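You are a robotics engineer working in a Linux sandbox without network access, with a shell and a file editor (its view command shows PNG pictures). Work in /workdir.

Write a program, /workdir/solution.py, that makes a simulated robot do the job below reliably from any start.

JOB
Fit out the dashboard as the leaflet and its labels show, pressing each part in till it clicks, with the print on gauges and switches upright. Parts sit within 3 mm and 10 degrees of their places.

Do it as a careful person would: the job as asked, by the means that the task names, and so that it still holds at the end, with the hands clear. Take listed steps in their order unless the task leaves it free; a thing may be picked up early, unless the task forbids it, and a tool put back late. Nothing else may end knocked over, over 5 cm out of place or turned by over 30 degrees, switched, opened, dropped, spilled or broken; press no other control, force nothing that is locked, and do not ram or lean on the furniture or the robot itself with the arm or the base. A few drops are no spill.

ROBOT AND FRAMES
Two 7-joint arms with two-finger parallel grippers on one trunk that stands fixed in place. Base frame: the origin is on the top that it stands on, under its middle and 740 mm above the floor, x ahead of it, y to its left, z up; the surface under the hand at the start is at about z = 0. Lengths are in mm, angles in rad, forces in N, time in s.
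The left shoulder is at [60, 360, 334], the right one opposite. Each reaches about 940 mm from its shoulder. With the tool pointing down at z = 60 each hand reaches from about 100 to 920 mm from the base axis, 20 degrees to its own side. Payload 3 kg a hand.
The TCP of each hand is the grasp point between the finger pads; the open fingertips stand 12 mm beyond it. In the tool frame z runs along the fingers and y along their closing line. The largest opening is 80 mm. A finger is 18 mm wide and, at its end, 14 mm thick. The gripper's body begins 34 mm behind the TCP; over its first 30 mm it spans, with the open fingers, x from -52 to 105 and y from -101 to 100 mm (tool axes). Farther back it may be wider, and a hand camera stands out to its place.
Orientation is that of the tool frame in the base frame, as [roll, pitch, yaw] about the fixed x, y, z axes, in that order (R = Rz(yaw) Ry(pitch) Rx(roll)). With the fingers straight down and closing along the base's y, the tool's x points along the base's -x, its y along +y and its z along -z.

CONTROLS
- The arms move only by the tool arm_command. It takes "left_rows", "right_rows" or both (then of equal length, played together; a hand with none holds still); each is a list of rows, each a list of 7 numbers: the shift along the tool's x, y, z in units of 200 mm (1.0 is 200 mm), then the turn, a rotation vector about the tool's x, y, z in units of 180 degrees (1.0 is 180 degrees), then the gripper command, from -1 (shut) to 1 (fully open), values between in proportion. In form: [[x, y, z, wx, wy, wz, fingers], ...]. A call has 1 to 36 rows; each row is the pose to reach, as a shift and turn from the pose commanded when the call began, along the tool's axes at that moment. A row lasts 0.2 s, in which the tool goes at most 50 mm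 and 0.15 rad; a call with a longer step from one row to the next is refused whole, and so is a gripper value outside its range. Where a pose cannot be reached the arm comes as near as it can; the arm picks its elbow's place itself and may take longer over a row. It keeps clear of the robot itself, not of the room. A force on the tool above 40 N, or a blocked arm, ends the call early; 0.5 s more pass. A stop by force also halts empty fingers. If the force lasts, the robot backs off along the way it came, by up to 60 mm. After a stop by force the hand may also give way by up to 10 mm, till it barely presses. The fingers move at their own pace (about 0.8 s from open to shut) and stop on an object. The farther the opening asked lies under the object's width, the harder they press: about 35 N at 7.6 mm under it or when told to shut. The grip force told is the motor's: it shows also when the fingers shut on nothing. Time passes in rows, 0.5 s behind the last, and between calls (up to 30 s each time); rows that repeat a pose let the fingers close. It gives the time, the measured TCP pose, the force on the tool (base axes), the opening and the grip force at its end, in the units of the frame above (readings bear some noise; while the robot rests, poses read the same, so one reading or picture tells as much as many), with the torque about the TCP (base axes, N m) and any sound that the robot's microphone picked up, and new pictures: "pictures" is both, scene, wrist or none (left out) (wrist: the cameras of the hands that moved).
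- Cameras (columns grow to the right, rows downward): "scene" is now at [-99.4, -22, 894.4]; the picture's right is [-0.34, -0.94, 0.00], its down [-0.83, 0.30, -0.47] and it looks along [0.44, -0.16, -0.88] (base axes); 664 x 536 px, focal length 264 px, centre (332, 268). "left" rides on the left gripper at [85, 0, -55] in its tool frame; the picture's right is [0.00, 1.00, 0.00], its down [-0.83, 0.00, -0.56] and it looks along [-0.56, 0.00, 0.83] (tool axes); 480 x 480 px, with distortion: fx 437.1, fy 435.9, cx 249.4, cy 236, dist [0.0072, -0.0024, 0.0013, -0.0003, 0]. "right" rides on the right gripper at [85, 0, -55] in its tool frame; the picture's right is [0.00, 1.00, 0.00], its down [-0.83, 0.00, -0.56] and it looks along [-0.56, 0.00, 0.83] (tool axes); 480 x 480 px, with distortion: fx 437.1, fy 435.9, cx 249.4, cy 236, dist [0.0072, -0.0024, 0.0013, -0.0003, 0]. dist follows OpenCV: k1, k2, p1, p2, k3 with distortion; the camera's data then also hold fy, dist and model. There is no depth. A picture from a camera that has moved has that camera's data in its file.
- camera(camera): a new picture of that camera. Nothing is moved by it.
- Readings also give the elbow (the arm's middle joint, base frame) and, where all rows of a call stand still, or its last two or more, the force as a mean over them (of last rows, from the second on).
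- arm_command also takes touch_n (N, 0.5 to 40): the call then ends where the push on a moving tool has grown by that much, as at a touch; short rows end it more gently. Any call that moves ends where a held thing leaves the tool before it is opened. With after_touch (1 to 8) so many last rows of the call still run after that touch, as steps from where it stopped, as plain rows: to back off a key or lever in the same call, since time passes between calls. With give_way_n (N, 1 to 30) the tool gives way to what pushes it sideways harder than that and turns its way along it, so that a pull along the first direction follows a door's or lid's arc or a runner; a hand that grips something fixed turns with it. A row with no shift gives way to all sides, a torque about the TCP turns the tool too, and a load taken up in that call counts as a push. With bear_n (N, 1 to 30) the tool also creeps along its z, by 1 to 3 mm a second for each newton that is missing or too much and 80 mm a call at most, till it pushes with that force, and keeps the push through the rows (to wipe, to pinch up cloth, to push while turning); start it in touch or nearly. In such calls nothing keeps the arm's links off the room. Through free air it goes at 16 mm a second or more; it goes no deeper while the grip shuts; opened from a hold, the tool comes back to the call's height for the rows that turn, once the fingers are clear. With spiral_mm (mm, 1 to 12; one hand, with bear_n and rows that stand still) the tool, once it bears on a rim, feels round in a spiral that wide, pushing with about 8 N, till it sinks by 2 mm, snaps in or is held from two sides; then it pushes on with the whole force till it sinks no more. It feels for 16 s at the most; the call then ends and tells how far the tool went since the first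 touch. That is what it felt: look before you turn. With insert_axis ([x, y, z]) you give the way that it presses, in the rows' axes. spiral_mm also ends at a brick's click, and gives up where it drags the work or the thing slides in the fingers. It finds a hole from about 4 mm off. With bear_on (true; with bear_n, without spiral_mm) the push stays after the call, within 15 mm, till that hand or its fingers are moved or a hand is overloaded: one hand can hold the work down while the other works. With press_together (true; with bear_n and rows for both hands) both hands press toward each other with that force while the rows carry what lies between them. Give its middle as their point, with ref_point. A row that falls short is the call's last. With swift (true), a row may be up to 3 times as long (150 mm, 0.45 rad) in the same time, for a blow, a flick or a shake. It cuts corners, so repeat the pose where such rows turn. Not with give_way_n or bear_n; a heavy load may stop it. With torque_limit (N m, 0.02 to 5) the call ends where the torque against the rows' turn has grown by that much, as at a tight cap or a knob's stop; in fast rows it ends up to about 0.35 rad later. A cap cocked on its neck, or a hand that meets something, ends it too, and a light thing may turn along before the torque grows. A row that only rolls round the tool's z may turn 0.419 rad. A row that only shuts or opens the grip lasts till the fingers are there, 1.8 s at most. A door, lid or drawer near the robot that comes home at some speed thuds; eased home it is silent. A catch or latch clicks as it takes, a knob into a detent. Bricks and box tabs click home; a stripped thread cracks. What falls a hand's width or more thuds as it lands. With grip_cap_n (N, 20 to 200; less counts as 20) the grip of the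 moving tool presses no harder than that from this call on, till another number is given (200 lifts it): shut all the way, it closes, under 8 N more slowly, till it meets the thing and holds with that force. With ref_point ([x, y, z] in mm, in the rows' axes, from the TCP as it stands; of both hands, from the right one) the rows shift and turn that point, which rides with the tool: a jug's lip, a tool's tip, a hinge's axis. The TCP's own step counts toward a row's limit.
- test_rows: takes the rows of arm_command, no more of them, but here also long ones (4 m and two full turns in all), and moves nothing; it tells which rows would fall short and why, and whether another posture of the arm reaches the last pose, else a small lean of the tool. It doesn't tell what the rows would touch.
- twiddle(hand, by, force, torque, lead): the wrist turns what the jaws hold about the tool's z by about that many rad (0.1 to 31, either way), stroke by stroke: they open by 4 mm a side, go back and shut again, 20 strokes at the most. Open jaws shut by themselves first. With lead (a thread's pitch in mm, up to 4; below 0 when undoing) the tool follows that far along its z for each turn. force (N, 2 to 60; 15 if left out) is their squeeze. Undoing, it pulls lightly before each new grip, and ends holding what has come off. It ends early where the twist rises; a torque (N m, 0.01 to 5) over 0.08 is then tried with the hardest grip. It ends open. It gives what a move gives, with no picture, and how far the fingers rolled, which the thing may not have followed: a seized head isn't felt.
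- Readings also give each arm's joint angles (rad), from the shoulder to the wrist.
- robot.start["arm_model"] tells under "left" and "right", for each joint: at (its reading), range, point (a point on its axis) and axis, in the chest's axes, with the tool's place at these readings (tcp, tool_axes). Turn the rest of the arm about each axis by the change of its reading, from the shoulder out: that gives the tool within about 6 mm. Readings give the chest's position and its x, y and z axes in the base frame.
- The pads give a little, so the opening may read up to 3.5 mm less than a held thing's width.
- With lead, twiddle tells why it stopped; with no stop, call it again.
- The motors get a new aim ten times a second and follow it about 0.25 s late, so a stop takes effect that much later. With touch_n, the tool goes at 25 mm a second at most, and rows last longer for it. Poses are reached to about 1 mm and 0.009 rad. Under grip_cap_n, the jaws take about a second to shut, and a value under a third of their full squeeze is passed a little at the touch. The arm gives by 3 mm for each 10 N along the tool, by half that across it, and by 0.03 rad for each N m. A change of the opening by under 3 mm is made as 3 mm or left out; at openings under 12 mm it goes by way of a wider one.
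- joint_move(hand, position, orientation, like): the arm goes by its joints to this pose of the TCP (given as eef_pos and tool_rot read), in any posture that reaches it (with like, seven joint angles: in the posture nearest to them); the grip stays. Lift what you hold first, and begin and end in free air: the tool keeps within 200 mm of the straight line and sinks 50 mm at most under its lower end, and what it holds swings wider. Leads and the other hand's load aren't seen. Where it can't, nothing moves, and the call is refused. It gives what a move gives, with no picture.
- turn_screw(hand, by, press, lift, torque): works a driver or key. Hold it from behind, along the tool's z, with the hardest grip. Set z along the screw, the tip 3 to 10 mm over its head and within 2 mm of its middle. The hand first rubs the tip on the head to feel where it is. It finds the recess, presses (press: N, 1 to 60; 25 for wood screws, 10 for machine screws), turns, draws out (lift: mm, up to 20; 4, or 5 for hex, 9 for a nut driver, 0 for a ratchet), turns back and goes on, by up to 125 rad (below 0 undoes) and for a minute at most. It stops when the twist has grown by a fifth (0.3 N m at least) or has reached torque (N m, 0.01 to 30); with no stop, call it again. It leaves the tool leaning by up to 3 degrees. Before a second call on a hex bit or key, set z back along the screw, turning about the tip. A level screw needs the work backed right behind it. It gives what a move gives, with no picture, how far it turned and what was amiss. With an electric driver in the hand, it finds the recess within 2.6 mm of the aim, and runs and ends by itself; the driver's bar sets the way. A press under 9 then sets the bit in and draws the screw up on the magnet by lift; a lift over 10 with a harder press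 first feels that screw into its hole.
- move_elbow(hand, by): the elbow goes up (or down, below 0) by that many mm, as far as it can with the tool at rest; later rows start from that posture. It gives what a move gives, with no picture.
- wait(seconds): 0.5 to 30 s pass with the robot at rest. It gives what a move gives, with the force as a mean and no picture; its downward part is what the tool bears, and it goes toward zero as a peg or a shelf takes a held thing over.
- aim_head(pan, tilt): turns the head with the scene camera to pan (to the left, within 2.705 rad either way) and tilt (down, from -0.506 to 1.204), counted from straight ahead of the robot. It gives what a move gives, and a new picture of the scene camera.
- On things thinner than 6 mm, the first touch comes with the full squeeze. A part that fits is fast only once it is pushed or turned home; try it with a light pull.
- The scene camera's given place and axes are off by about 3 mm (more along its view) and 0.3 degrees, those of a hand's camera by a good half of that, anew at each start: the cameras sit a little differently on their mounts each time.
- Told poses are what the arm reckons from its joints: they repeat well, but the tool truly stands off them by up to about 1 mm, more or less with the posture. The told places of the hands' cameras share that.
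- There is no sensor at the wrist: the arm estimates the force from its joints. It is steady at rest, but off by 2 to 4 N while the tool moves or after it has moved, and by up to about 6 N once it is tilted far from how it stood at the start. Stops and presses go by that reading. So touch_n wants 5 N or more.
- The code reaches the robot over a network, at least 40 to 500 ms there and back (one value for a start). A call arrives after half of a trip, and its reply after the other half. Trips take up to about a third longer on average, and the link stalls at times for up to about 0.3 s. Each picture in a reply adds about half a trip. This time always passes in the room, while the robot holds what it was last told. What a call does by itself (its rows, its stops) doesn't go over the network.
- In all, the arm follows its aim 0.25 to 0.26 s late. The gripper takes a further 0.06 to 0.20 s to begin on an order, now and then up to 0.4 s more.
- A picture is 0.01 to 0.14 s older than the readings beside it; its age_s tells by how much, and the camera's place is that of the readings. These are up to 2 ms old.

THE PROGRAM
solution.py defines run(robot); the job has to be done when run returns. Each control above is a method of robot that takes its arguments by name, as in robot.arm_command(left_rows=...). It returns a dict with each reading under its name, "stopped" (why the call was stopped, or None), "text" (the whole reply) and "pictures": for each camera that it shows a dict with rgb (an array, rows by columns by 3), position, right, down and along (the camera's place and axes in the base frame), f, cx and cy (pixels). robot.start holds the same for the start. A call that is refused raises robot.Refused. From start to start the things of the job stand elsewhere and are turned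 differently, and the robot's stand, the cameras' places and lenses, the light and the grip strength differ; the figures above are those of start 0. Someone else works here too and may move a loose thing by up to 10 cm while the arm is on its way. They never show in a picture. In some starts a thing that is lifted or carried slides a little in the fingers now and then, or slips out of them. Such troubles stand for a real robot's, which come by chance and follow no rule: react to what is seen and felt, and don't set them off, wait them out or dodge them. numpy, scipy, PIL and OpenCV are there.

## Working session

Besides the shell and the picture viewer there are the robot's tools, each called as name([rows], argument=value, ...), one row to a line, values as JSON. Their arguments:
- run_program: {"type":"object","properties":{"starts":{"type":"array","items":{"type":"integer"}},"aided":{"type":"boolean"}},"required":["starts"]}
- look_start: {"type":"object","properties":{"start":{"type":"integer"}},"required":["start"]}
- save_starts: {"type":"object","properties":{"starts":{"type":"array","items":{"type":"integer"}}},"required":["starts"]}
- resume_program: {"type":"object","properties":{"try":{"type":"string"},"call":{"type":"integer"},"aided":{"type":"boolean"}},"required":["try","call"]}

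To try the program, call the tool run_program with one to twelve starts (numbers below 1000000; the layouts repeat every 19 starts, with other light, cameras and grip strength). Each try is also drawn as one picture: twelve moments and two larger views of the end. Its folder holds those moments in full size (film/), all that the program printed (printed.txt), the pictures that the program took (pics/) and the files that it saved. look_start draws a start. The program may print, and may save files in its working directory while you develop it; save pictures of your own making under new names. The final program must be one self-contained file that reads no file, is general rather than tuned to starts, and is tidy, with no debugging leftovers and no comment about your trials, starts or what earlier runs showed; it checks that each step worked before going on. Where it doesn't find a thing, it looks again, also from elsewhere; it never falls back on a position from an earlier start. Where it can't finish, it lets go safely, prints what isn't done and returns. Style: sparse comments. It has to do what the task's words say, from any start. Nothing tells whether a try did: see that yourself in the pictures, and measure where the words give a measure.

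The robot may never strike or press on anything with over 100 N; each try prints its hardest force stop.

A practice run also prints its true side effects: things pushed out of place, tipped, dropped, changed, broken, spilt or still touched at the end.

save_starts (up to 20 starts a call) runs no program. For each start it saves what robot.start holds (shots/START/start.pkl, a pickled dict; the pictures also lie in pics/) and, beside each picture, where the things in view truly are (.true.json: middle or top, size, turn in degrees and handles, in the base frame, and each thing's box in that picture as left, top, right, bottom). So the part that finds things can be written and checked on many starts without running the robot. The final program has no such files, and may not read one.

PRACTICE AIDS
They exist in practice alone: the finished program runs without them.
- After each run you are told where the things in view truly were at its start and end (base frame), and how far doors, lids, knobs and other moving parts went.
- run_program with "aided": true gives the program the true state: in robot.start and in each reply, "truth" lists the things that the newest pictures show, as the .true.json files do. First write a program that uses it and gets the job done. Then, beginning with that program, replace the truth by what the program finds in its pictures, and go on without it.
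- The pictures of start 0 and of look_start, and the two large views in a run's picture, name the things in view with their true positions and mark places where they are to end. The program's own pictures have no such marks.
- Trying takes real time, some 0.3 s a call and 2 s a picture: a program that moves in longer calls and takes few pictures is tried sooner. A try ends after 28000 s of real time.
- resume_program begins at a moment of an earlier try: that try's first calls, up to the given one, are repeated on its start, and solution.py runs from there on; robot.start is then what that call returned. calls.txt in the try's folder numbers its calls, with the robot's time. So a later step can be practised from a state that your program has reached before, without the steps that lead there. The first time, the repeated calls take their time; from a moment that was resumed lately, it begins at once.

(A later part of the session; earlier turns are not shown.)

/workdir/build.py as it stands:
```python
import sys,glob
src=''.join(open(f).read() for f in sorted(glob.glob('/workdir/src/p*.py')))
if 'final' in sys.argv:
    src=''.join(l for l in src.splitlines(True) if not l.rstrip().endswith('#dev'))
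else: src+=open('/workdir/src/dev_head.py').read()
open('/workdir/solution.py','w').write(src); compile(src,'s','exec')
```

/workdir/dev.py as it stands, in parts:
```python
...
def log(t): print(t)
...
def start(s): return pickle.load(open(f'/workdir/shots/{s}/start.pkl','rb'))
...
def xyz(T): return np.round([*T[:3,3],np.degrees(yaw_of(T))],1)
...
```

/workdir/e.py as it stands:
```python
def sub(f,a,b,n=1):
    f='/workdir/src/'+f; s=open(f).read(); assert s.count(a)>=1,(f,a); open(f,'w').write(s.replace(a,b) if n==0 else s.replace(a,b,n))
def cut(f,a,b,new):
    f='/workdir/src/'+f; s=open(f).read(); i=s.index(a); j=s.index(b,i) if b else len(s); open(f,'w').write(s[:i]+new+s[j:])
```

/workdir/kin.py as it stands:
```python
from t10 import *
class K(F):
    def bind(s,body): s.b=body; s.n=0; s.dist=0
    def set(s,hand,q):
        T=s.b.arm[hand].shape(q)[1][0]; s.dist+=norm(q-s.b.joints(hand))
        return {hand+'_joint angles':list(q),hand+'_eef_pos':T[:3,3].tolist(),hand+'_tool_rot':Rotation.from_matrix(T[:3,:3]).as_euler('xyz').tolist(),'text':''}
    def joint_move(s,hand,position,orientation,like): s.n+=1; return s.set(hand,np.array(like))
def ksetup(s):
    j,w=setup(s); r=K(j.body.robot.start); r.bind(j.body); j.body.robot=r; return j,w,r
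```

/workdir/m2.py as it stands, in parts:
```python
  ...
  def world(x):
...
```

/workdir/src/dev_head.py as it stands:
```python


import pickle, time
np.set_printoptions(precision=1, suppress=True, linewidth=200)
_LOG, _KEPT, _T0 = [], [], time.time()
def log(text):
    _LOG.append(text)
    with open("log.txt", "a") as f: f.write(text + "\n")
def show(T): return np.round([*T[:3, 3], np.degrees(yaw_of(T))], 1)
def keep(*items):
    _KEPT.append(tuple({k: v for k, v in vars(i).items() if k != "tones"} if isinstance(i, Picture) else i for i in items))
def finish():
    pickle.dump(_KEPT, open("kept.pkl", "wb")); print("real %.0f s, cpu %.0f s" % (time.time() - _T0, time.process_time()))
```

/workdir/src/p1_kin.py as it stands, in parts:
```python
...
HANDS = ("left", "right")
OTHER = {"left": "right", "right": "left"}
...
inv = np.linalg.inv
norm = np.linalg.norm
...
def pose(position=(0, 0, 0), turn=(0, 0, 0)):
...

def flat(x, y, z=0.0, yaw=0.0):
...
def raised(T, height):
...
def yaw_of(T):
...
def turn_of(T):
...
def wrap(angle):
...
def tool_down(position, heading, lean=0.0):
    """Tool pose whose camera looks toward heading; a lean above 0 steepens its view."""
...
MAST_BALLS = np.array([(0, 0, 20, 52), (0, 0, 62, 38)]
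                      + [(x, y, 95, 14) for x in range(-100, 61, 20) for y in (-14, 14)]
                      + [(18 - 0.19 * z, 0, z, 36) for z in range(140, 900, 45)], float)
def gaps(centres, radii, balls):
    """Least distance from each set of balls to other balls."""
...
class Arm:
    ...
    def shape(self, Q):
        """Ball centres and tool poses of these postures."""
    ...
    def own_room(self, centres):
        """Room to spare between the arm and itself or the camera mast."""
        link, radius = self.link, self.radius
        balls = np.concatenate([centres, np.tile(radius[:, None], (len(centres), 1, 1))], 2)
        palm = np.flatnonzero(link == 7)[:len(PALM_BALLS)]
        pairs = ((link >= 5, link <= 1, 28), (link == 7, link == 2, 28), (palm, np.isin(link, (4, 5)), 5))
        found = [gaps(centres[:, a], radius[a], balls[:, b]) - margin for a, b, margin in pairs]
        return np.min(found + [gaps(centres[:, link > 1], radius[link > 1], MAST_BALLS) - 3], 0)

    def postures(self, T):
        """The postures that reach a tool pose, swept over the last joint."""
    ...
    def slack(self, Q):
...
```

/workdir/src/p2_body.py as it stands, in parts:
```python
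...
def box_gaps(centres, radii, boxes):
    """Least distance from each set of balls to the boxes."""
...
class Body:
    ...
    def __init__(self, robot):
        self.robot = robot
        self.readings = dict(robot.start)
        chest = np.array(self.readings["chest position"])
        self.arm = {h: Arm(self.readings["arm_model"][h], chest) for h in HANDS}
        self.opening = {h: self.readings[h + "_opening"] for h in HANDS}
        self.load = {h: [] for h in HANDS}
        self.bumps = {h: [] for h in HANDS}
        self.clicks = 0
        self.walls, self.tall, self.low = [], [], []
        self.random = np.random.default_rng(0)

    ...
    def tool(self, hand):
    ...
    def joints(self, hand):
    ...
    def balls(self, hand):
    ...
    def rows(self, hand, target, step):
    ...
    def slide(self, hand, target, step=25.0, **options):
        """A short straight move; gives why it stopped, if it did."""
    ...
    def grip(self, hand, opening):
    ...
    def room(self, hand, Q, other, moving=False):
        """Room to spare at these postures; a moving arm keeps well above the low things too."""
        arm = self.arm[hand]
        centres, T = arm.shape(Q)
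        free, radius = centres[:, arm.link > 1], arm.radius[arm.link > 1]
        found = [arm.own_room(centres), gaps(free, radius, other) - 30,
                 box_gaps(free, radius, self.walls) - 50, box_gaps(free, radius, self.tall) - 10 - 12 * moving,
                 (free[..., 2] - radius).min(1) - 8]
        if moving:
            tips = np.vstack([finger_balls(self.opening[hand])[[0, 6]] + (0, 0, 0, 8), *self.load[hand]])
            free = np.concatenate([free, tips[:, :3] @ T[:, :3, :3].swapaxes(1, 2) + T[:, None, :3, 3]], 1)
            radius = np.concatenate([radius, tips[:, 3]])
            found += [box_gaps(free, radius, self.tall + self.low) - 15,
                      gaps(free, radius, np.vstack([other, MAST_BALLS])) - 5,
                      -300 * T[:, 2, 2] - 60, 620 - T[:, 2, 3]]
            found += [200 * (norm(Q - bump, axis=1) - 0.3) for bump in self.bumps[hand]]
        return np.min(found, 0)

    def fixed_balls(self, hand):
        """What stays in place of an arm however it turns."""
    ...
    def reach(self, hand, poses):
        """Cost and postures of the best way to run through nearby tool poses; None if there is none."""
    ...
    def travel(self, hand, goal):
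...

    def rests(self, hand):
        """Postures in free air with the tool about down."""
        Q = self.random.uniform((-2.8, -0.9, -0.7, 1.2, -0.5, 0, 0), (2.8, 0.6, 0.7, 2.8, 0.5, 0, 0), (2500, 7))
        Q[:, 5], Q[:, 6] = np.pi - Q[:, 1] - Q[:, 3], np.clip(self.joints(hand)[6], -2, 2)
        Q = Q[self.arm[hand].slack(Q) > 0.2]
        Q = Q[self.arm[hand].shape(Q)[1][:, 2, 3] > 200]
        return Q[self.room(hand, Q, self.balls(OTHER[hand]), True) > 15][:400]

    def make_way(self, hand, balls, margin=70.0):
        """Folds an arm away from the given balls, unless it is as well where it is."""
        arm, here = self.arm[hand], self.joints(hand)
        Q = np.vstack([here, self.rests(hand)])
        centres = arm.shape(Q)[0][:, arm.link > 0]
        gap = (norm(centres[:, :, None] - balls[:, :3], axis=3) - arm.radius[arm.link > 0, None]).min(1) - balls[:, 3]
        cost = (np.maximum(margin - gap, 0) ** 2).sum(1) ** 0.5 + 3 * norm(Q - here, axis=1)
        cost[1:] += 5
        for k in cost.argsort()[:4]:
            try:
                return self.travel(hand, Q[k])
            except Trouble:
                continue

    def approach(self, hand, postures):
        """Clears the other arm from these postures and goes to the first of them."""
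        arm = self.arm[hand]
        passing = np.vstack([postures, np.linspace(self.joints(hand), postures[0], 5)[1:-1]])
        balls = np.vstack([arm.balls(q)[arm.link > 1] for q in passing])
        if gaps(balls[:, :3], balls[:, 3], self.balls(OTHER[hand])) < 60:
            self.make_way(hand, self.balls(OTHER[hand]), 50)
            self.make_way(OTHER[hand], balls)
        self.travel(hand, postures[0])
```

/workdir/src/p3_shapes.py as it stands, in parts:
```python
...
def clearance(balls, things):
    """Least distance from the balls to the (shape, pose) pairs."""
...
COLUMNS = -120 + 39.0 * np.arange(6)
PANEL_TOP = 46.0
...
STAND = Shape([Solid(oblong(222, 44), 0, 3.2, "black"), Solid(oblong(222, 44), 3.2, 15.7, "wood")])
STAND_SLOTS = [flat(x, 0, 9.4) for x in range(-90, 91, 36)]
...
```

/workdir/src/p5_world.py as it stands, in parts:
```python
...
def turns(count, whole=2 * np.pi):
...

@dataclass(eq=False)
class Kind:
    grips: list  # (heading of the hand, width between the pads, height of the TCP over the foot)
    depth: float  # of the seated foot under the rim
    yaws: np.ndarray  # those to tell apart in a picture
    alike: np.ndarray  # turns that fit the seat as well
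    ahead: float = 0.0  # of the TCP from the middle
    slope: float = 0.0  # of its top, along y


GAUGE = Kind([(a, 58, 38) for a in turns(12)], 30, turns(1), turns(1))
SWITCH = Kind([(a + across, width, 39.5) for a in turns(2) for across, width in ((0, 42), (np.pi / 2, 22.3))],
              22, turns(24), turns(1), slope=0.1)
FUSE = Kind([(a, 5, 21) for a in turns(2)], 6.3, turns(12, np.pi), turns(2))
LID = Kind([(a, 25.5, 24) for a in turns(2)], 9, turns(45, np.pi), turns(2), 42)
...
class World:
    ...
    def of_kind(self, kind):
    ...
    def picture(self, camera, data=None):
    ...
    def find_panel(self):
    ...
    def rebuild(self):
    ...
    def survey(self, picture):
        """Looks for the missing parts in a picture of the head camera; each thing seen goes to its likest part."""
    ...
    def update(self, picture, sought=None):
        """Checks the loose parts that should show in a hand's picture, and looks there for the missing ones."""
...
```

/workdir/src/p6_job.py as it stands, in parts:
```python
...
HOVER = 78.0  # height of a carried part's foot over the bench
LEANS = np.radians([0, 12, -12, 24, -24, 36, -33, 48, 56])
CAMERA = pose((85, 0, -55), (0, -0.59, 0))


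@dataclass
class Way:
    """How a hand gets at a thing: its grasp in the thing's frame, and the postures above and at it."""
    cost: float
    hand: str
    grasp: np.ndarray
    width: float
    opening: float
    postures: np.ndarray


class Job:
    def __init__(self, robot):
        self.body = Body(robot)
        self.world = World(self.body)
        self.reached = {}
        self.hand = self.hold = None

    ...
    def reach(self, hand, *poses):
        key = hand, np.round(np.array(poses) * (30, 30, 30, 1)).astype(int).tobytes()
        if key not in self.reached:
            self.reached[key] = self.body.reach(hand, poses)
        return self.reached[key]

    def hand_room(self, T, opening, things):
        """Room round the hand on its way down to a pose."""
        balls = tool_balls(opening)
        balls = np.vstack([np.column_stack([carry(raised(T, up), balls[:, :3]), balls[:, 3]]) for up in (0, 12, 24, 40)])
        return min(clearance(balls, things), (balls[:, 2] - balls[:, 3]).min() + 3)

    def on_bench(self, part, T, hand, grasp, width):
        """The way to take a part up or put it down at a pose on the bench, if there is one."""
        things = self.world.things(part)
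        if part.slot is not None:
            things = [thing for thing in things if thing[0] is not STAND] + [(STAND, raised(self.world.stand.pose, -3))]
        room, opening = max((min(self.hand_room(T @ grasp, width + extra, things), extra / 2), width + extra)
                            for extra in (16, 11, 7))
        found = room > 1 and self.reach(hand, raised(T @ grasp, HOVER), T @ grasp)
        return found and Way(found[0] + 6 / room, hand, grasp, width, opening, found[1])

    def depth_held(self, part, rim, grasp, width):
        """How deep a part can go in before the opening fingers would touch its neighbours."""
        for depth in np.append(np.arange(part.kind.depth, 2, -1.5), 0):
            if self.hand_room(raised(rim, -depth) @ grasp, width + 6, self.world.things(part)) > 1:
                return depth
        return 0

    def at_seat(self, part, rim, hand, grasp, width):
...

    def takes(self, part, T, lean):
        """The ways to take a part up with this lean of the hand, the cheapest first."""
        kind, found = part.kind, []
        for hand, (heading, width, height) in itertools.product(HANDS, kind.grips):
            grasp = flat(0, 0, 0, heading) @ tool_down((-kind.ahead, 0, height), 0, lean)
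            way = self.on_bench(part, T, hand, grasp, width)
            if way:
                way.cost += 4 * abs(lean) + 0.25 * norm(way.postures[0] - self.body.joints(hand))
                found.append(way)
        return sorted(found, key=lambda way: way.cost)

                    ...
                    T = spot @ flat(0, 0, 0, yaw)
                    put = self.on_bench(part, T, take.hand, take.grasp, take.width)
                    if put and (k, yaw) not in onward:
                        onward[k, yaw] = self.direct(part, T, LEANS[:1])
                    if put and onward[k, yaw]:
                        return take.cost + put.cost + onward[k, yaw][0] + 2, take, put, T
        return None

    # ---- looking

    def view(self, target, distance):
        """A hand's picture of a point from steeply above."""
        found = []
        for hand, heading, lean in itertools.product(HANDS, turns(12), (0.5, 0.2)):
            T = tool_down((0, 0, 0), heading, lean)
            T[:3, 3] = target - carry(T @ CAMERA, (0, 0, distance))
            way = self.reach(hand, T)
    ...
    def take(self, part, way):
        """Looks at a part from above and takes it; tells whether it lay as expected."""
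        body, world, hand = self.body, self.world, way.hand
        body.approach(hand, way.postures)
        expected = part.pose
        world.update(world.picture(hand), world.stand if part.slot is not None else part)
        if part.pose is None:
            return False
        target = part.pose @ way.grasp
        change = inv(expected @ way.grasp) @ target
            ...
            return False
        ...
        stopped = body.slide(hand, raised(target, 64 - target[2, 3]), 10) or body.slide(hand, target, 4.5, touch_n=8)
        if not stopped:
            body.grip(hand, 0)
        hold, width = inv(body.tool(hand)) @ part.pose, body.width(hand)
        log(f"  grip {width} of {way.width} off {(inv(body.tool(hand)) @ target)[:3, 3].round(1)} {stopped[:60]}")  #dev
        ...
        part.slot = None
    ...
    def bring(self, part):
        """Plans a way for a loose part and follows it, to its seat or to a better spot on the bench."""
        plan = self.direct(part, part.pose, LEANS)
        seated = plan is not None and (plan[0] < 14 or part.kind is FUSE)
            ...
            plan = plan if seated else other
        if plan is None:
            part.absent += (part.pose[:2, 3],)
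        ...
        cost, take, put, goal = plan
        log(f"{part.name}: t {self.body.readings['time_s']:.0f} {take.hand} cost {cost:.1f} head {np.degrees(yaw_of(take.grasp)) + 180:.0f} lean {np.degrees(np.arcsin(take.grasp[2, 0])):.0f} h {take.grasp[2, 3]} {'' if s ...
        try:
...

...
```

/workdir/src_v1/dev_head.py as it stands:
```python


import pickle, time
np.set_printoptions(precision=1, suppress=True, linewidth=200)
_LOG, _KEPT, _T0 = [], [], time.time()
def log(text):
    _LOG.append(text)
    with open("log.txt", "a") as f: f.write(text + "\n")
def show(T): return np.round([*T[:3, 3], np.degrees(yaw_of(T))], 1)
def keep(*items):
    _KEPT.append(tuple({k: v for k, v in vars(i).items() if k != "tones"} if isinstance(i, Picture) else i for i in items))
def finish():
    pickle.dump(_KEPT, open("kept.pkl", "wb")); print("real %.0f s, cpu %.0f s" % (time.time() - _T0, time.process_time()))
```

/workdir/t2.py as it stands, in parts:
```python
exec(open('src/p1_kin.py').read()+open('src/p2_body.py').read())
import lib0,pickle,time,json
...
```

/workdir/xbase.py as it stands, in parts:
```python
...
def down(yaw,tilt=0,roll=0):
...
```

```bash
cd /workdir && python - <<'E'
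from e import *
f='p6_job.py'
cut(f,'LEANS =','CAMERA','''LEANS = np.radians([0, 12, -12, 24, -24, 36, -33, 48, 56])
SKEWS = [pose(turn=sign * np.array(turn)) for turn in ((0.12, 0, 0), (0, 0, 0.22), (0.24, 0, 0), (0, 0, 0.42)) for sign in (1, -1)]
# how the hand may stand to a part: cost, lean, shift of the TCP toward the hand, and a turn that the grip takes out
STANCES = sorted([(4 * abs(lean), lean, 0, np.eye(4)) for lean in LEANS]
                 + [(6 + 2 * abs(lean) + 8 * norm(turn_of(skew)) + back / 8, lean, back, skew)
                    for lean in LEANS for skew in SKEWS for back in (0, 9)], key=lambda stance: stance[0])
''')
sub(f,'''    postures: np.ndarray
''','''    postures: np.ndarray
    skew: np.ndarray = None
''')
sub(f,'''        self.reached = {}
''','''        self.reached, self.barred = {}, []
''')
sub(f,'''        key = hand, np''','''        if any(hand == h and norm(T[:3, 3] - poses[-1][:3, 3]) < 8 and norm(turn_of(inv(T) @ poses[-1])) < 0.1 for h, T in self.barred):
            return None
        key = hand, np''')
sub(f,'''        return min(clearance(balls, things), (balls[:, 2] - balls[:, 3]).min() + 3)
''','''        feet = np.vstack([self.body.fixed_balls(hand)[:2] for hand in HANDS])
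        return min(clearance(balls, things), (balls[:, 2] - balls[:, 3]).min() + 3, gaps(balls[:, :3], balls[:, 3], feet) - 30)
''')
cut(f,'    def on_bench','    def depth_held','''    def on_bench(self, part, T, hand, grasp, width):
        """The way to take a part up or put it down at a pose on the bench, if there is one."""
        found = self.reach(hand, raised(T @ grasp, HOVER), T @ grasp)
        if not found:
            return None
        things = self.world.things(part)
        if part.slot is not None:
            things = [thing for thing in things if thing[0] is not STAND] + [(STAND, raised(self.world.stand.pose, -3))]
        room, opening = max((min(self.hand_room(T @ grasp, width + extra, things), extra / 2), width + extra)
                            for extra in (16, 11, 7))
        return Way(found[0] + 6 / room, hand, grasp, width, opening, found[1]) if room > 1 else None

''')
cut(f,'    def takes','    # ---- looking','''    def takes(self, part, T, stance):
        """The ways to take a part up in this stance, the cheapest first."""
        (cost, lean, back, skew), kind, found = stance, part.kind, []
        for hand, (heading, width, height) in itertools.product(HANDS, kind.grips):
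            grasp = flat(0, 0, 0, heading) @ tool_down((back * np.sign(lean) - kind.ahead, 0, height), 0, lean)
            way = self.on_bench(part, T @ skew, hand, grasp, width)
            if way:
                way.cost += cost + 0.25 * norm(way.postures[0] - self.body.joints(hand))
                way.skew = skew
                found.append(way)
        return sorted(found, key=lambda way: way.cost)

    def direct(self, part, T, stances):
        """The best (cost, way to take, way to seat, rim) for a part that lies at T; None if there is none."""
        best = None
        for stance in stances:
            if best and best[0] < stance[0] + 3:
                break
            for take, turn in itertools.product(self.takes(part, T, stance), part.kind.alike):
                if best and take.cost + 0.5 > best[0]:
                    break
                rim = self.world.panel @ part.rim @ flat(0, 0, 0, turn)
                put = self.at_seat(part, rim, take.hand, take.grasp, take.width)
                if put:
                    cost = take.cost + put.cost + 0.25 * norm(put.postures[0] - take.postures[0])
                    cost += 3 * (len(part.kind.alike) == 2 and turn > 0)
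                    if not best or cost < best[0]:
                        best = cost, take, put, rim
        return best

    def relay(self, part):
        """Like direct, but to a free spot on the bench from which the part can go straight to its seat."""
        floor = raised(self.world.panel, -PANEL_TOP)
        spots = [floor @ flat(u, v) for u in range(-500, 501, 40) for v in range(-260, 181, 40)]
        spots = [T for T in spots if clearance(np.array([[*T[:2, 3], 20, 0]]), self.world.things(part)) > part.shape.radius + 12]
        spots.sort(key=lambda T: norm((T - part.pose)[:2, 3]) + norm((T - self.world.panel)[:2, 3]) * 1.5)
        onward = {}
        for stance in STANCES:
            for take, (k, spot) in itertools.product(self.takes(part, part.pose, stance)[:4], enumerate(spots[:30])):
                for yaw in (0, 0.6, -0.6):
                    T = spot @ flat(0, 0, 0, yaw)
                    put = self.on_bench(part, T, take.hand, take.grasp, take.width)
                    if put and (k, yaw) not in onward:
                        onward[k, yaw] = self.direct(part, T, STANCES[:1])
                    if put and onward[k, yaw]:
                        return take.cost + put.cost + onward[k, yaw][0] + 2, take, put, T
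        return None

    def plan(self, part):
        """The better of the two, and whether it ends at the seat."""
        plan = self.direct(part, part.pose, STANCES)
        other = None if part.kind is FUSE or plan and plan[0] < 14 else self.relay(part)
        return (other, False) if other and (not plan or other[0] < plan[0]) else (plan, True)

''')
cut(f,'        body.approach(hand, way.postures)\n        expected','        if not stopped:','''        if body.opening[hand] > way.opening + 10:
            body.grip(hand, way.opening)
        body.approach(hand, way.postures)
        expected, skew = part.pose @ way.skew @ way.grasp, way.skew
        world.update(world.picture(hand), world.stand if part.slot is not None else part)
        if part.pose is None:
            return False
        target = part.pose @ skew @ way.grasp
        change = inv(expected) @ target
        way = self.on_bench(part, part.pose @ skew, hand, way.grasp, way.width)
        if norm(change[:3, 3]) > 15 or norm(turn_of(change)) > 0.15 or not way:
            return False
        body.opening[hand] = way.opening
        if "fall short" in body.robot.test_rows(**{hand + "_rows": body.rows(hand, target, 10)})["text"]:
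            log("  barred " + body.robot.test_rows(**{hand + "_rows": body.rows(hand, target, 10)})["text"][:200])  #dev
            self.barred.append((hand, target))
            return False
        stopped = body.slide(hand, raised(target, 64 - target[2, 3]), 10) or body.slide(hand, target, 4.5, touch_n=8)
''')
sub(f,'inv(body.tool(hand)) @ part.pose, body','inv(body.tool(hand)) @ part.pose @ skew, body')
cut(f,'        plan = self.direct(part, part.pose, LEANS)','        if plan is None','''        plan, seated = self.plan(part)
''')
sub(f,"h {take.grasp[2, 3]} ","skew {turn_of(take.skew).round(2).tolist() if norm(turn_of(take.skew)) else ''} ")
sub('p2_body.py','gaps(free, radius, other) - 30','gaps(free, radius, other) - 33')
sub('p1_kin.py','link <= 1, 28','link <= 1, 32')
E
cat > t10.py <<'E'
from dev import *
class F(Fake):
    def camera(s,camera): return s.start
def setup(s):
    j=Job(F(start(s))); w=j.world; w.survey(w.find_panel())
    for k,u in enumerate(COLUMNS): w.of_kind(SWITCH)[k].rim=flat(u,-8); w.of_kind(FUSE)[k].rim=flat(u,-78,9); f=w.of_kind(FUSE)[k]; f.slot=STAND_SLOTS[k]; f.pose=None if w.stand.pose is None else w.stand.pose@f.slot
    for p in w.parts:
        if p.pose is None: continue
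        if p.kind is SWITCH and abs(wrap(yaw_of(p.pose)-yaw_of(w.panel)))>1.57: p.pose=p.pose@flat(0,0,0,np.pi)
        if p.kind is GAUGE: p.pose=flat(*p.pose[:3,3],yaw_of(w.panel))
    return j,w
def seat(w,p): p.pose=p.slot=None; p.seat=raised(p.rim,-p.kind.depth); w.rebuild()
def tell(plan,seated): return ' %s%s%d/%d%s:%.0f'%('' if seated else 'R',plan[1].hand[0],(np.degrees(yaw_of(plan[1].grasp))+180.5)%360,np.round(np.degrees(np.arcsin(plan[1].grasp[2,0]))),turn_of(plan[1].skew).round(2).tolist() if norm(turn_of(plan[1].skew)) else '',plan[0])
if __name__=='__main__':
  for s in map(int,sys.argv[1:]):
    j,w=setup(s); line=''
    for p in w.parts:
        t=time.time()
        if p.pose is None: line+=' [?]'; continue
        plan,seated=j.plan(p)
        line+=tell(plan,seated) if plan else ' [X %s %s]'%(p.name,xyz(p.pose))
        if time.time()-t>4: line+='(%.0fs)'%(time.time()-t)
        seat(w,p)
    print(s,line,flush=True)
E
export OMP_NUM_THREADS=1 OPENBLAS_NUM_THREADS=1; echo 9 12 0 15 6 1 | xargs -P 2 -n 1 python t10.py 2>&1 | sort -n
```

```text
0  r210/0:2 l30/0:2 r150/0:2 l90/0:2 l0/0:1 l0/0:2 l270/0:2 r180/0:3 r90/36:7 r0/36:5 r0/24:4 r0/12:4 r0/0:3 r0/0:2 r0/0:2 r180/0:2 r60/0:1 r120/0:4 r60/0:2
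1  l60/0:2 l60/0:2 r120/0:2 l0/0:1 l0/0:2 l0/0:2 l0/0:2 r180/0:3 r90/48:6 r0/36:5 r0/12:4 r0/12:3 r0/0:3 r0/0:2 r0/0:2 [?] r60/0:1 r120/0:3 r90/0:2
6  r270/-12:4 l60/0:1 r150/0:2 l0/0:1 l270/0:3 l0/0:1 r90/48:7 l180/12:3 l180/24:5 r0/24:5 r0/24:4 r0/12:4 r0/0:3 r0/0:2 r0/0:2 r180/0:4 r120/0:2 r60/0:2 r60/0:1
9  l0/24:5 l60/0:2 r60/0:2 l90/0:2 l0/0:2 l270/0:2 l0/0:2 r180/0:2 r180/48[0.0, 0.0, -0.42]:21(8s) r0/36:5 r0/24:4 r0/12:3 r0/0:3 r0/0:2 r0/0:2 r180/0:2 r30/0:1 r60/0:1 r30/0:1
12  l120/0:2 l60/0:2 l120/0:3 l90/0:1 l180/0:2 l180/0:2 l180/0:2 l180/0:2 l0/0:3 r180/-24[0.0, 0.0, 0.42]:13 r0/24:5 r180/0:2 r180/0:3 r0/0:4 r0/-24:5 r180/0:2 r150/0:1 r150/12:3 l30/0:2
15  r240/0:3 l30/0:2 r120/0:2 l0/0:1 r0/56:7 l0/0:2 l0/0:2 r180/0:4 r90/56:8 r0/24:5 r0/24:5 r0/12:4 r0/0:3 r0/0:2 r0/0:2 r180/0:2 r90/0:1 r60/0:2 r60/0:1
```

```bash
cd /workdir && python - <<'E'
from e import *
f='p6_job.py'
cut(f,'SKEWS =','CAMERA','')
sub(f,'''@dataclass
class Way''','''def stances(kind):
    """How a hand may stand to a part: cost, lean, shift of the TCP toward the hand, and a turn that the grip takes out."""
    skews = [pose(turn=share * np.array(kind.play)) for share in ((0, 0.5, -0.5, 1, -1) if any(kind.play) else (0,))]
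    return sorted(((4 * abs(lean) + back / 2 + 8 * norm(turn_of(skew)) ** 0.3, lean, back, skew)
                   for lean in LEANS for skew in skews for back in (0, 6)), key=lambda stance: stance[0])


@dataclass
class Way''')
sub(f,'def direct(self, part, T, stances):','def direct(self, part, T, tries=None):')
sub(f,'for stance in stances:','for stance in stances(part.kind)[:tries]:')
sub(f,'for stance in STANCES:','for stance in stances(part.kind):')
sub(f,'T, STANCES[:1])','T, 1)')
sub(f,'part.pose, STANCES)','part.pose)')
f='p5_world.py'
sub(f,'''    slope: float''','''    play: tuple = (0, 0, 0)  # the turn that closing fingers may give it
    slope: float''')
sub(f,'turns(1), slope=0.1','turns(1), play=(0, 0, 0.42), slope=0.1')
sub(f,'turns(12, np.pi), turns(2))','turns(12, np.pi), turns(2), play=(0.26, 0, 0))')
E
export OMP_NUM_THREADS=1 OPENBLAS_NUM_THREADS=1; echo 9 12 0 15 | xargs -P 2 -n 1 python t10.py 2>&1 | sort -n
```

```text
0  r210/0:2 l30/0:2 r150/0:2 l90/0:2 l0/0:1 l0/0:2 l270/0:2 r180/0:3 r90/36:7 r0/36:5 r0/24:4 r0/12:4 r0/0:3 r0/0:2 r0/0:2 r180/0:2 r60/0:1 r120/0:4 r60/0:2
9  l0/24:5 l60/0:2 r60/0:2 l90/0:2 l0/0:2 l270/0:2 l0/0:2 r180/0:2 Rl0/-33[0.0, 0.0, -0.42]:26(6s) r0/36:5 r0/24:4 r0/12:3 r0/0:3 r0/0:2 r0/0:2 r180/0:2 r30/0:1 r60/0:1 r30/0:1
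12  l120/0:2 l60/0:2 l120/0:3 l90/0:1 l180/0:2 l180/0:2 l180/0:2 l180/0:2 l0/0:3 r0/36[-0.26, 0.0, 0.0]:19 r0/24:5 r180/0:2 r180/0:3 r0/0:4 r0/-24:5 r180/0:2 r150/0:1 r150/12:3 l30/0:2
15  r240/0:3 l30/0:2 r120/0:2 l0/0:1 r0/56:7 l0/0:2 l0/0:2 r180/0:4 r90/56:8 r0/24:5 r0/24:5 r0/12:4 r0/0:3 r0/0:2 r0/0:2 r180/0:2 r90/0:1 r60/0:2 r60/0:1
```

```bash
cd /workdir && python - <<'E'
from e import *
cut('p2_body.py','''            free = np.concatenate([free, tips''','''            found += [200''','''            ends = tips[:, :3] @ T[:, :3, :3].swapaxes(1, 2) + T[:, None, :3, 3]
            found += [box_gaps(np.hstack([free, ends]), np.append(radius, tips[:, 3]), self.tall + self.low) - 15,
                      gaps(ends, tips[:, 3], np.vstack([other, self.fixed_balls(hand)])) - 22,
                      gaps(ends, tips[:, 3], MAST_BALLS) - 5, -300 * T[:, 2, 2] - 60, 620 - T[:, 2, 3]]
''')
sub('p6_job.py','''        if "fall short" in''','''        body.calls += 1  #dev
        if "fall short" in''')
E
cat > t19.py <<'E'
from kin import *
for s in map(int,sys.argv[1:]):
    j,w,r=ksetup(s); b=j.body; line=''
    for p in w.parts:
        if p.pose is None: continue
        t=time.time(); plan,seated=j.plan(p); r.n=0; r.dist=0
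        try:
            take,put=plan[1:3]; b.opening[take.hand]=take.opening
            b.approach(take.hand,take.postures); b.approach(take.hand,put.postures); line+=' %d/%.0f'%(r.n,r.dist)
        except Trouble as e: line+=' [%s %s]'%(p.name,e)
        if time.time()-t>5: line+='(%.0fs)'%(time.time()-t)
        seat(w,p)
    print(s,line,flush=True)
E
export OMP_NUM_THREADS=1 OPENBLAS_NUM_THREADS=1; seq 0 18 | xargs -P 2 -n 1 python t19.py 2>&1 | sort -n | cut -c1-300; python build.py
```

```text
Still running in the background as job /tmp/bash_jobs.1000/64431a17626a (pid 4271).
```

```bash
ps aux | grep t19 | head; sleep 60; ps aux | grep t19.py | head -4
```

```text
agent     4276  0.0  0.0   3528  2408 ?        S    10:06   0:00 xargs -P 2 -n 1 python t19.py
agent     4336  0.0  0.0   4320  2688 ?        S    10:16   0:00 grep t19
agent     4343  0.0  0.0   4320  2656 ?        S    10:17   0:00 grep t19.py
```

```bash
cat /tmp/bash_jobs.1000/64431a17626a/stdout
```

```text
0  5/5 2/2(18s) 2/2(17s) 3/3 3/3 2/2 3/4 [DECK switch no room for the right arm](17s) [PUMP switch no free way for the right arm](22s) 4/6 2/3 2/3 2/3 2/3 2/3 2/5 2/2 2/4 2/2
1  2/2 2/2 [TRIM gauge no room for the right arm](19s) 2/2 3/2 3/3 2/3 14/16(28s) 6/6 2/2 3/4 3/3 2/3 2/3 2/3 2/2 2/5 2/3
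2  5/5 4/5 [TRIM gauge no room for the right arm](18s) 2/2 7/6 2/3 3/4 19/20(27s) 4/7 6/7(14s) 2/3 2/3 2/3 2/3 3/5 2/6 2/2 2/3 3/2
3  2/2 2/2 [TRIM gauge no room for the right arm](18s) 2/2 5/6 2/3 3/4 2/4 [PUMP switch no room for the right arm](18s) 6/7(5s) 3/3 2/2 2/2 2/2 2/2 2/5 2/1 3/4 2/2
4  7/9 2/2 2/2 8/10 3/3 2/2 4/4 [DECK switch no room for the right arm](18s) [PUMP switch no free way for the right arm](23s) 5/8 3/3 3/3 2/2 2/2 2/2 2/5 2/2 2/1 2/2
5  5/5 2/1 3/3 4/4 3/2 2/3 4/4 [DECK switch no room for the right arm](18s) [PUMP switch no room for the right arm](19s) 4/6 2/3 3/3 2/3 2/3 2/3 2/5 2/2 2/3 2/3
6  9/10 [VOLTS gauge no free way for the left arm](5s) 5/4 [NAV switch no free way for the left arm](5s) [ANCHOR switch no room for the left arm] [BILGE switch no free way for the left arm](5s) [HORN switch no free way for the left arm](6s) [DECK switch no free way for the left arm](6s) 8/11 5/6 3/3
7  10/10 2/1 2/2 [NAV switch no free way for the left arm](5s) 3/2 [BILGE switch no free way for the left arm](5s) [HORN switch no free way for the left arm](5s) 5/4 [PUMP switch no free way for the left arm](6s) 2/4 2/3 2/3 2/3 2/3 2/3 2/6 2/2 2/4 2/1
8  2/2 4/4 2/2(35s) 3/3 3/1 2/3 3/4 [DECK switch no room for the right arm](18s) 17/21(28s) 2/5 2/3 2/3 2/3 2/3 2/3 2/5 2/2 2/3 3/2
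9  3/3 2/3 [TRIM gauge no room for the right arm](18s) 2/2 3/3 2/3 3/4 [DECK switch no room for the right arm](18s) 9/8(6s) 4/5 2/3 2/3 2/3 2/3 2/3 2/5 2/1 2/2 2/2
10  6/7(14s) 2/2 2/2 4/4 3/3 2/2 2/4 2/5 7/7 4/6 2/3 2/3 2/2 2/2 2/2 2/6 2/2 2/3 2/2
11  8/10(5s) 2/1 2/2 [NAV switch no free way for the left arm](5s) [ANCHOR switch no room for the left arm] [BILGE switch no free way for the left arm](5s) [HORN switch no free way for the left arm](5s) 5/5 [PUMP switch no free way for the left arm](5s) 2/4 2/3 2/3 2/3 2/3 2/2 2/5 2/2 2/3 2/3
12  3/4 4/2 5/4 3/3 2/1 2/1 2/2 2/2 3/3 6/8 8/7 4/3 4/4 4/6 2/2 3/5 2/3 7/7 2/1
13  5/5 2/1 2/2 4/4 3/4 2/2 3/3 [DECK switch no room for the right arm](36s) 3/4 2/2 2/3 2/3 2/2 2/3 2/3 2/5 2/3 2/3 2/3
14  10/9 2/1 2/2 [NAV switch no free way for the left arm](5s) [ANCHOR switch no free way for the left arm](6s) [BILGE switch no free way for the left arm](5s) [HORN switch no free way for the left arm](6s) [DECK switch no free way for the left arm](5s) 6/5 3/3 3/3 2/3 2/3 2/3 2/4 2/5 2/2 2/3 2/2
15  8/10 2/1 2/3 [NAV switch no free way for the left arm](5s) 3/4 [BILGE switch no free way for the left arm](6s) [HORN switch no free way for the left arm](5s) 5/4 3/4 3/4 2/3 2/2 2/2 2/2 2/3 2/5 2/2 2/3 2/2
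16  5/5 5/5 6/5(18s) 4/3 3/5 3/2 6/6 2/5 [PUMP switch no room for the right arm](46s) 9/10(21s) 2/3 2/3 2/3 2/3 2/3 2/6 3/3 2/4 2/2
17  2/6 4/4 2/2(17s) 3/2 4/2 2/2 2/3 [DECK switch no room for the right arm](17s) [PUMP switch no free way for the right arm](22s) 5/6(6s) 2/2 2/2 2/2 2/2 2/2 2/4 2/1 2/4 2/2
18  6/5 2/1 3/3 5/4 4/3 2/2 2/3 [DECK switch no room for the right arm](16s) [PUMP switch no room for the right arm](17s) 5/7 2/3 3/3 2/3 2/3 2/3 2/5 3/4 2/2 3/2
```

```bash
cd /workdir && python - <<'E'
from e import *
f='p2_body.py'
cut(f,'    def rests','    def make_way','''    def rests(self, hand):
        """Postures in free air ahead of the shoulders, with the tool about down."""
        arm = self.arm[hand]
        Q = self.random.uniform((-2, -0.9, -1, 1.0, -0.6, -0.4, -2), (2, 0.7, 1, 2.9, 0.6, 0.4, 2), (6000, 7))
        Q[:, 5] += np.pi - Q[:, 1] - Q[:, 3]
        x, _, z = arm.shape(Q)[1][:, :3, 3].T
        Q = Q[(arm.slack(Q) > 0.15) & (x > 100) & (z > 200)]
        return Q[self.room(hand, Q, self.fixed_balls(OTHER[hand]), True) > 8][:500]

''')
cut(f,'    def make_way','    def approach','''    def make_way(self, hand, balls, margin=70.0):
        """Folds an arm away from the given balls, unless it is as well where it is."""
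        arm, here = self.arm[hand], self.joints(hand)
        if hand not in self.resting:
            self.resting[hand] = self.rests(hand)
        Q = self.resting[hand]
        Q = np.vstack([here, Q[self.room(hand, Q, self.balls(OTHER[hand]), True) > 5]])
        gap = gaps(arm.shape(Q)[0][:, arm.link > 1], arm.radius[arm.link > 1], balls)
        cost = np.maximum(margin - gap, 0) + 6 * norm(Q - here, axis=1)
        for k in cost.argsort()[:3]:
            try:
                return self.travel(hand, Q[k])
            except Trouble:
                continue

''')
cut(f,'    def approach',None,'''    def approach(self, hand, postures):
        """Clears the other arm from these postures and from the way there, and goes to the first of them."""
        arm, other = self.arm[hand], OTHER[hand]
        passing = np.linspace(self.joints(hand), postures[0], 5)[1:-1]
        there, between = (np.vstack([arm.balls(q)[arm.link > 1] for q in Q]) for Q in (postures, passing))
        balls = np.vstack([there, between * (1, 1, 1, 0.3)])
        if gaps(balls[:, :3], balls[:, 3], self.balls(other)[arm.link > 1]) < 55:
            self.make_way(other, balls)
        if gaps(there[:, :3], there[:, 3], self.balls(other)[arm.link > 1]) < 40:
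            self.make_way(hand, self.balls(other)[arm.link > 1], 200)
            self.make_way(other, there)
        self.travel(hand, postures[0])
''')
sub(f,'''        self.clicks = 0
''','''        self.resting, self.clicks = {}, 0
''')
E
export OMP_NUM_THREADS=1 OPENBLAS_NUM_THREADS=1; seq 0 18 | timeout 550 xargs -P 2 -n 1 python t19.py 2>&1 | sort -n | cut -c1-300; python build.py
```

```text
0  4/5 4/4 4/4 3/4 2/2 2/2 3/4 4/4 5/5 2/2 2/3 2/3 2/3 2/3 2/3 2/5 2/2 2/4 2/2
1  2/2 2/2 5/5 3/4 2/1 2/3 2/3 6/7 4/5 2/2 3/3 3/3 2/3 2/3 2/3 2/2 2/5 2/3
2  4/4 5/5 6/8 3/3 [ANCHOR switch no room for the left arm] 2/2 4/5 6/5 5/6 3/5 2/3 2/3 2/3 2/3 2/5 2/6 2/2 2/3 3/2
3  2/2 2/2 4/4 3/3 [ANCHOR switch no room for the left arm] 2/2 [HORN switch no room for the left arm] 2/5 5/5 2/4 2/2 2/2 2/2 2/2 2/2 2/5 3/2 3/3 2/2
4  5/4 2/2 2/2 4/4 3/4 3/4 2/3 4/3 2/4 2/4 3/3 3/3 2/2 2/2 2/2 2/5 2/2 2/1 2/2
5  5/5 2/1 2/3 4/4 2/1 2/3 3/3 4/4 2/4 2/5 2/3 3/3 2/3 2/3 2/3 2/5 4/3 2/3 2/3
6  5/6 4/5 4/4 3/3 [ANCHOR switch no room for the left arm] 2/1 [HORN switch no room for the left arm] 2/5 2/5 4/6 3/3 2/3 2/3 2/3 2/3 2/5 2/2 2/3 2/2
7  4/4 2/1 2/2 3/4 4/4 3/4 3/3 4/4 4/5 3/5 2/3 2/3 2/3 2/3 2/3 2/6 3/3 2/4 2/1
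8  2/2 4/4 2/2 3/3 2/1 2/3 4/4 4/4 2/3 2/5 2/3 2/3 2/3 2/3 2/3 2/5 2/2 2/3 3/2
9  3/4 2/3 8/7 4/3 2/3 2/3 3/4 5/6 4/4(6s) 3/5 2/3 2/3 2/3 2/3 2/3 2/5 2/1 2/2 2/2
10  7/7 2/2 2/2 4/4 [ANCHOR switch no room for the left arm] 2/2 [HORN switch no room for the left arm] 2/4 4/6 3/5 2/3 2/3 2/2 2/2 2/2 2/6 2/2 2/3 2/2
11  5/5 2/1 2/2 3/3 [ANCHOR switch no room for the left arm] 3/2 2/3 5/8 5/7 5/6 2/3 2/3 2/3 2/3 2/2 2/5 2/2 2/3 2/3
12  3/4 3/2 3/3 4/3 2/1 2/1 2/2 2/2 2/3 6/8 4/3 5/4 4/4 4/5 4/3 3/4 7/6 3/3 2/2
13  5/6 2/1 2/2 5/4 [ANCHOR switch no room for the left arm] 2/2 3/4 4/4 2/4 2/2 2/3 2/3 2/2 2/3 2/3 2/5 2/3 2/3 2/3
14  5/5 3/2 2/2 3/4 2/1 2/3 3/3 2/4 6/7 3/3 3/3 2/3 2/3 2/3 2/4 2/5 2/2 2/3 2/2
15  4/5 2/1 3/3 3/3 4/4 3/4 4/3 5/7 5/5 3/3 2/3 2/2 2/2 2/2 2/3 2/5 2/2 2/3 2/2
16  5/5 5/4 5/5 5/4 [ANCHOR switch no room for the left arm] 2/2 [HORN switch no room for the left arm] 3/5 6/7 2/3 2/3 2/3 2/3 2/3 2/3 2/6 2/2 2/4 2/2
17  2/6 4/4 2/2 3/3 2/1 2/2 2/3 4/5 4/4 2/2 2/2 2/2 2/2 2/2 2/2 2/4 2/1 2/4 2/2
18  6/5 2/1 2/3 4/4 [ANCHOR switch no room for the left arm] [BILGE switch no room for the left arm] 3/4 4/5 2/4 2/3 2/3 3/3 2/3 2/3 2/3 2/5 2/2 2/2 3/3
```

```bash
cd /workdir && python - <<'E'
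from e import *
f='p2_body.py'
cut(f,'        gap = gaps(arm.shape(Q)','        for k in cost','''        centres = arm.shape(Q)[0]
        gap = np.array([gaps(centres[:, arm.link == k], arm.radius[arm.link == k], balls) for k in range(1, 8)])
        cost = norm(np.maximum(margin - gap, 0), axis=0) + 10 * np.maximum(40 - gap.min(0), 0) + 6 * norm(Q - here, axis=1)
''')
sub(f,'self.balls(other)[arm.link > 1]) <','self.balls(other)[arm.link > 0]) <',0)
E
export OMP_NUM_THREADS=1 OPENBLAS_NUM_THREADS=1; echo 2 3 6 10 11 13 16 18 9 12| timeout 550 xargs -P 2 -n 1 python t19.py 2>&1 | sort -n | cut -c1-300; python build.py
```

```text
2  4/4 5/5 6/8 3/3 5/5 2/3 3/4 5/5 5/6 3/5 2/3 2/3 2/3 2/3 2/5 2/6 2/2 2/3 3/2
3  2/2 2/2 4/4 3/3 5/6 2/3 3/5 2/4 5/6 2/4 2/2 2/2 2/2 2/2 2/2 2/5 2/1 3/4 2/2
6  5/6 4/5 4/4 3/3 3/4 2/2 2/3 2/4 2/5 4/6 3/3 2/3 2/3 2/3 2/3 2/5 2/2 2/3 2/2
9  3/4 2/3 8/7 4/3 2/3 2/3 3/4 5/6 4/4(7s) 3/5 2/3 2/3 2/3 2/3 2/3 2/5 2/1 2/2 2/2
10  7/7 2/2 2/2 4/4 3/4 2/2 2/4 2/5 4/6 4/6 2/3 2/3 2/2 2/2 2/2 2/6 2/2 2/3 2/2
11  5/5 2/1 2/2 3/3 5/5 2/2 2/3 5/7 5/7 5/6 2/3 2/3 2/3 2/3 2/2 2/5 2/2 2/3 2/3
12  3/4 3/2 3/3 4/3 2/1 2/1 2/2 2/2 2/3 6/8 4/3 6/5 4/4 4/4 2/2 3/5 4/5 3/3 2/2
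13  5/6 2/1 2/2 5/4 4/5 2/2 3/3 5/5 2/4 2/2 2/3 2/3 2/2 2/3 2/3 2/5 2/3 2/3 2/3
16  5/5 5/4 5/5 5/4 4/6 2/2 7/8 2/5 6/6 2/3 2/3 2/3 2/3 2/3 2/3 2/6 2/2 2/4 2/2
18  6/5 2/1 2/3 4/4 4/5 3/2 2/3 4/5 2/4 2/3 2/3 3/3 2/3 2/3 2/3 2/5 2/2 2/2 3/2
```

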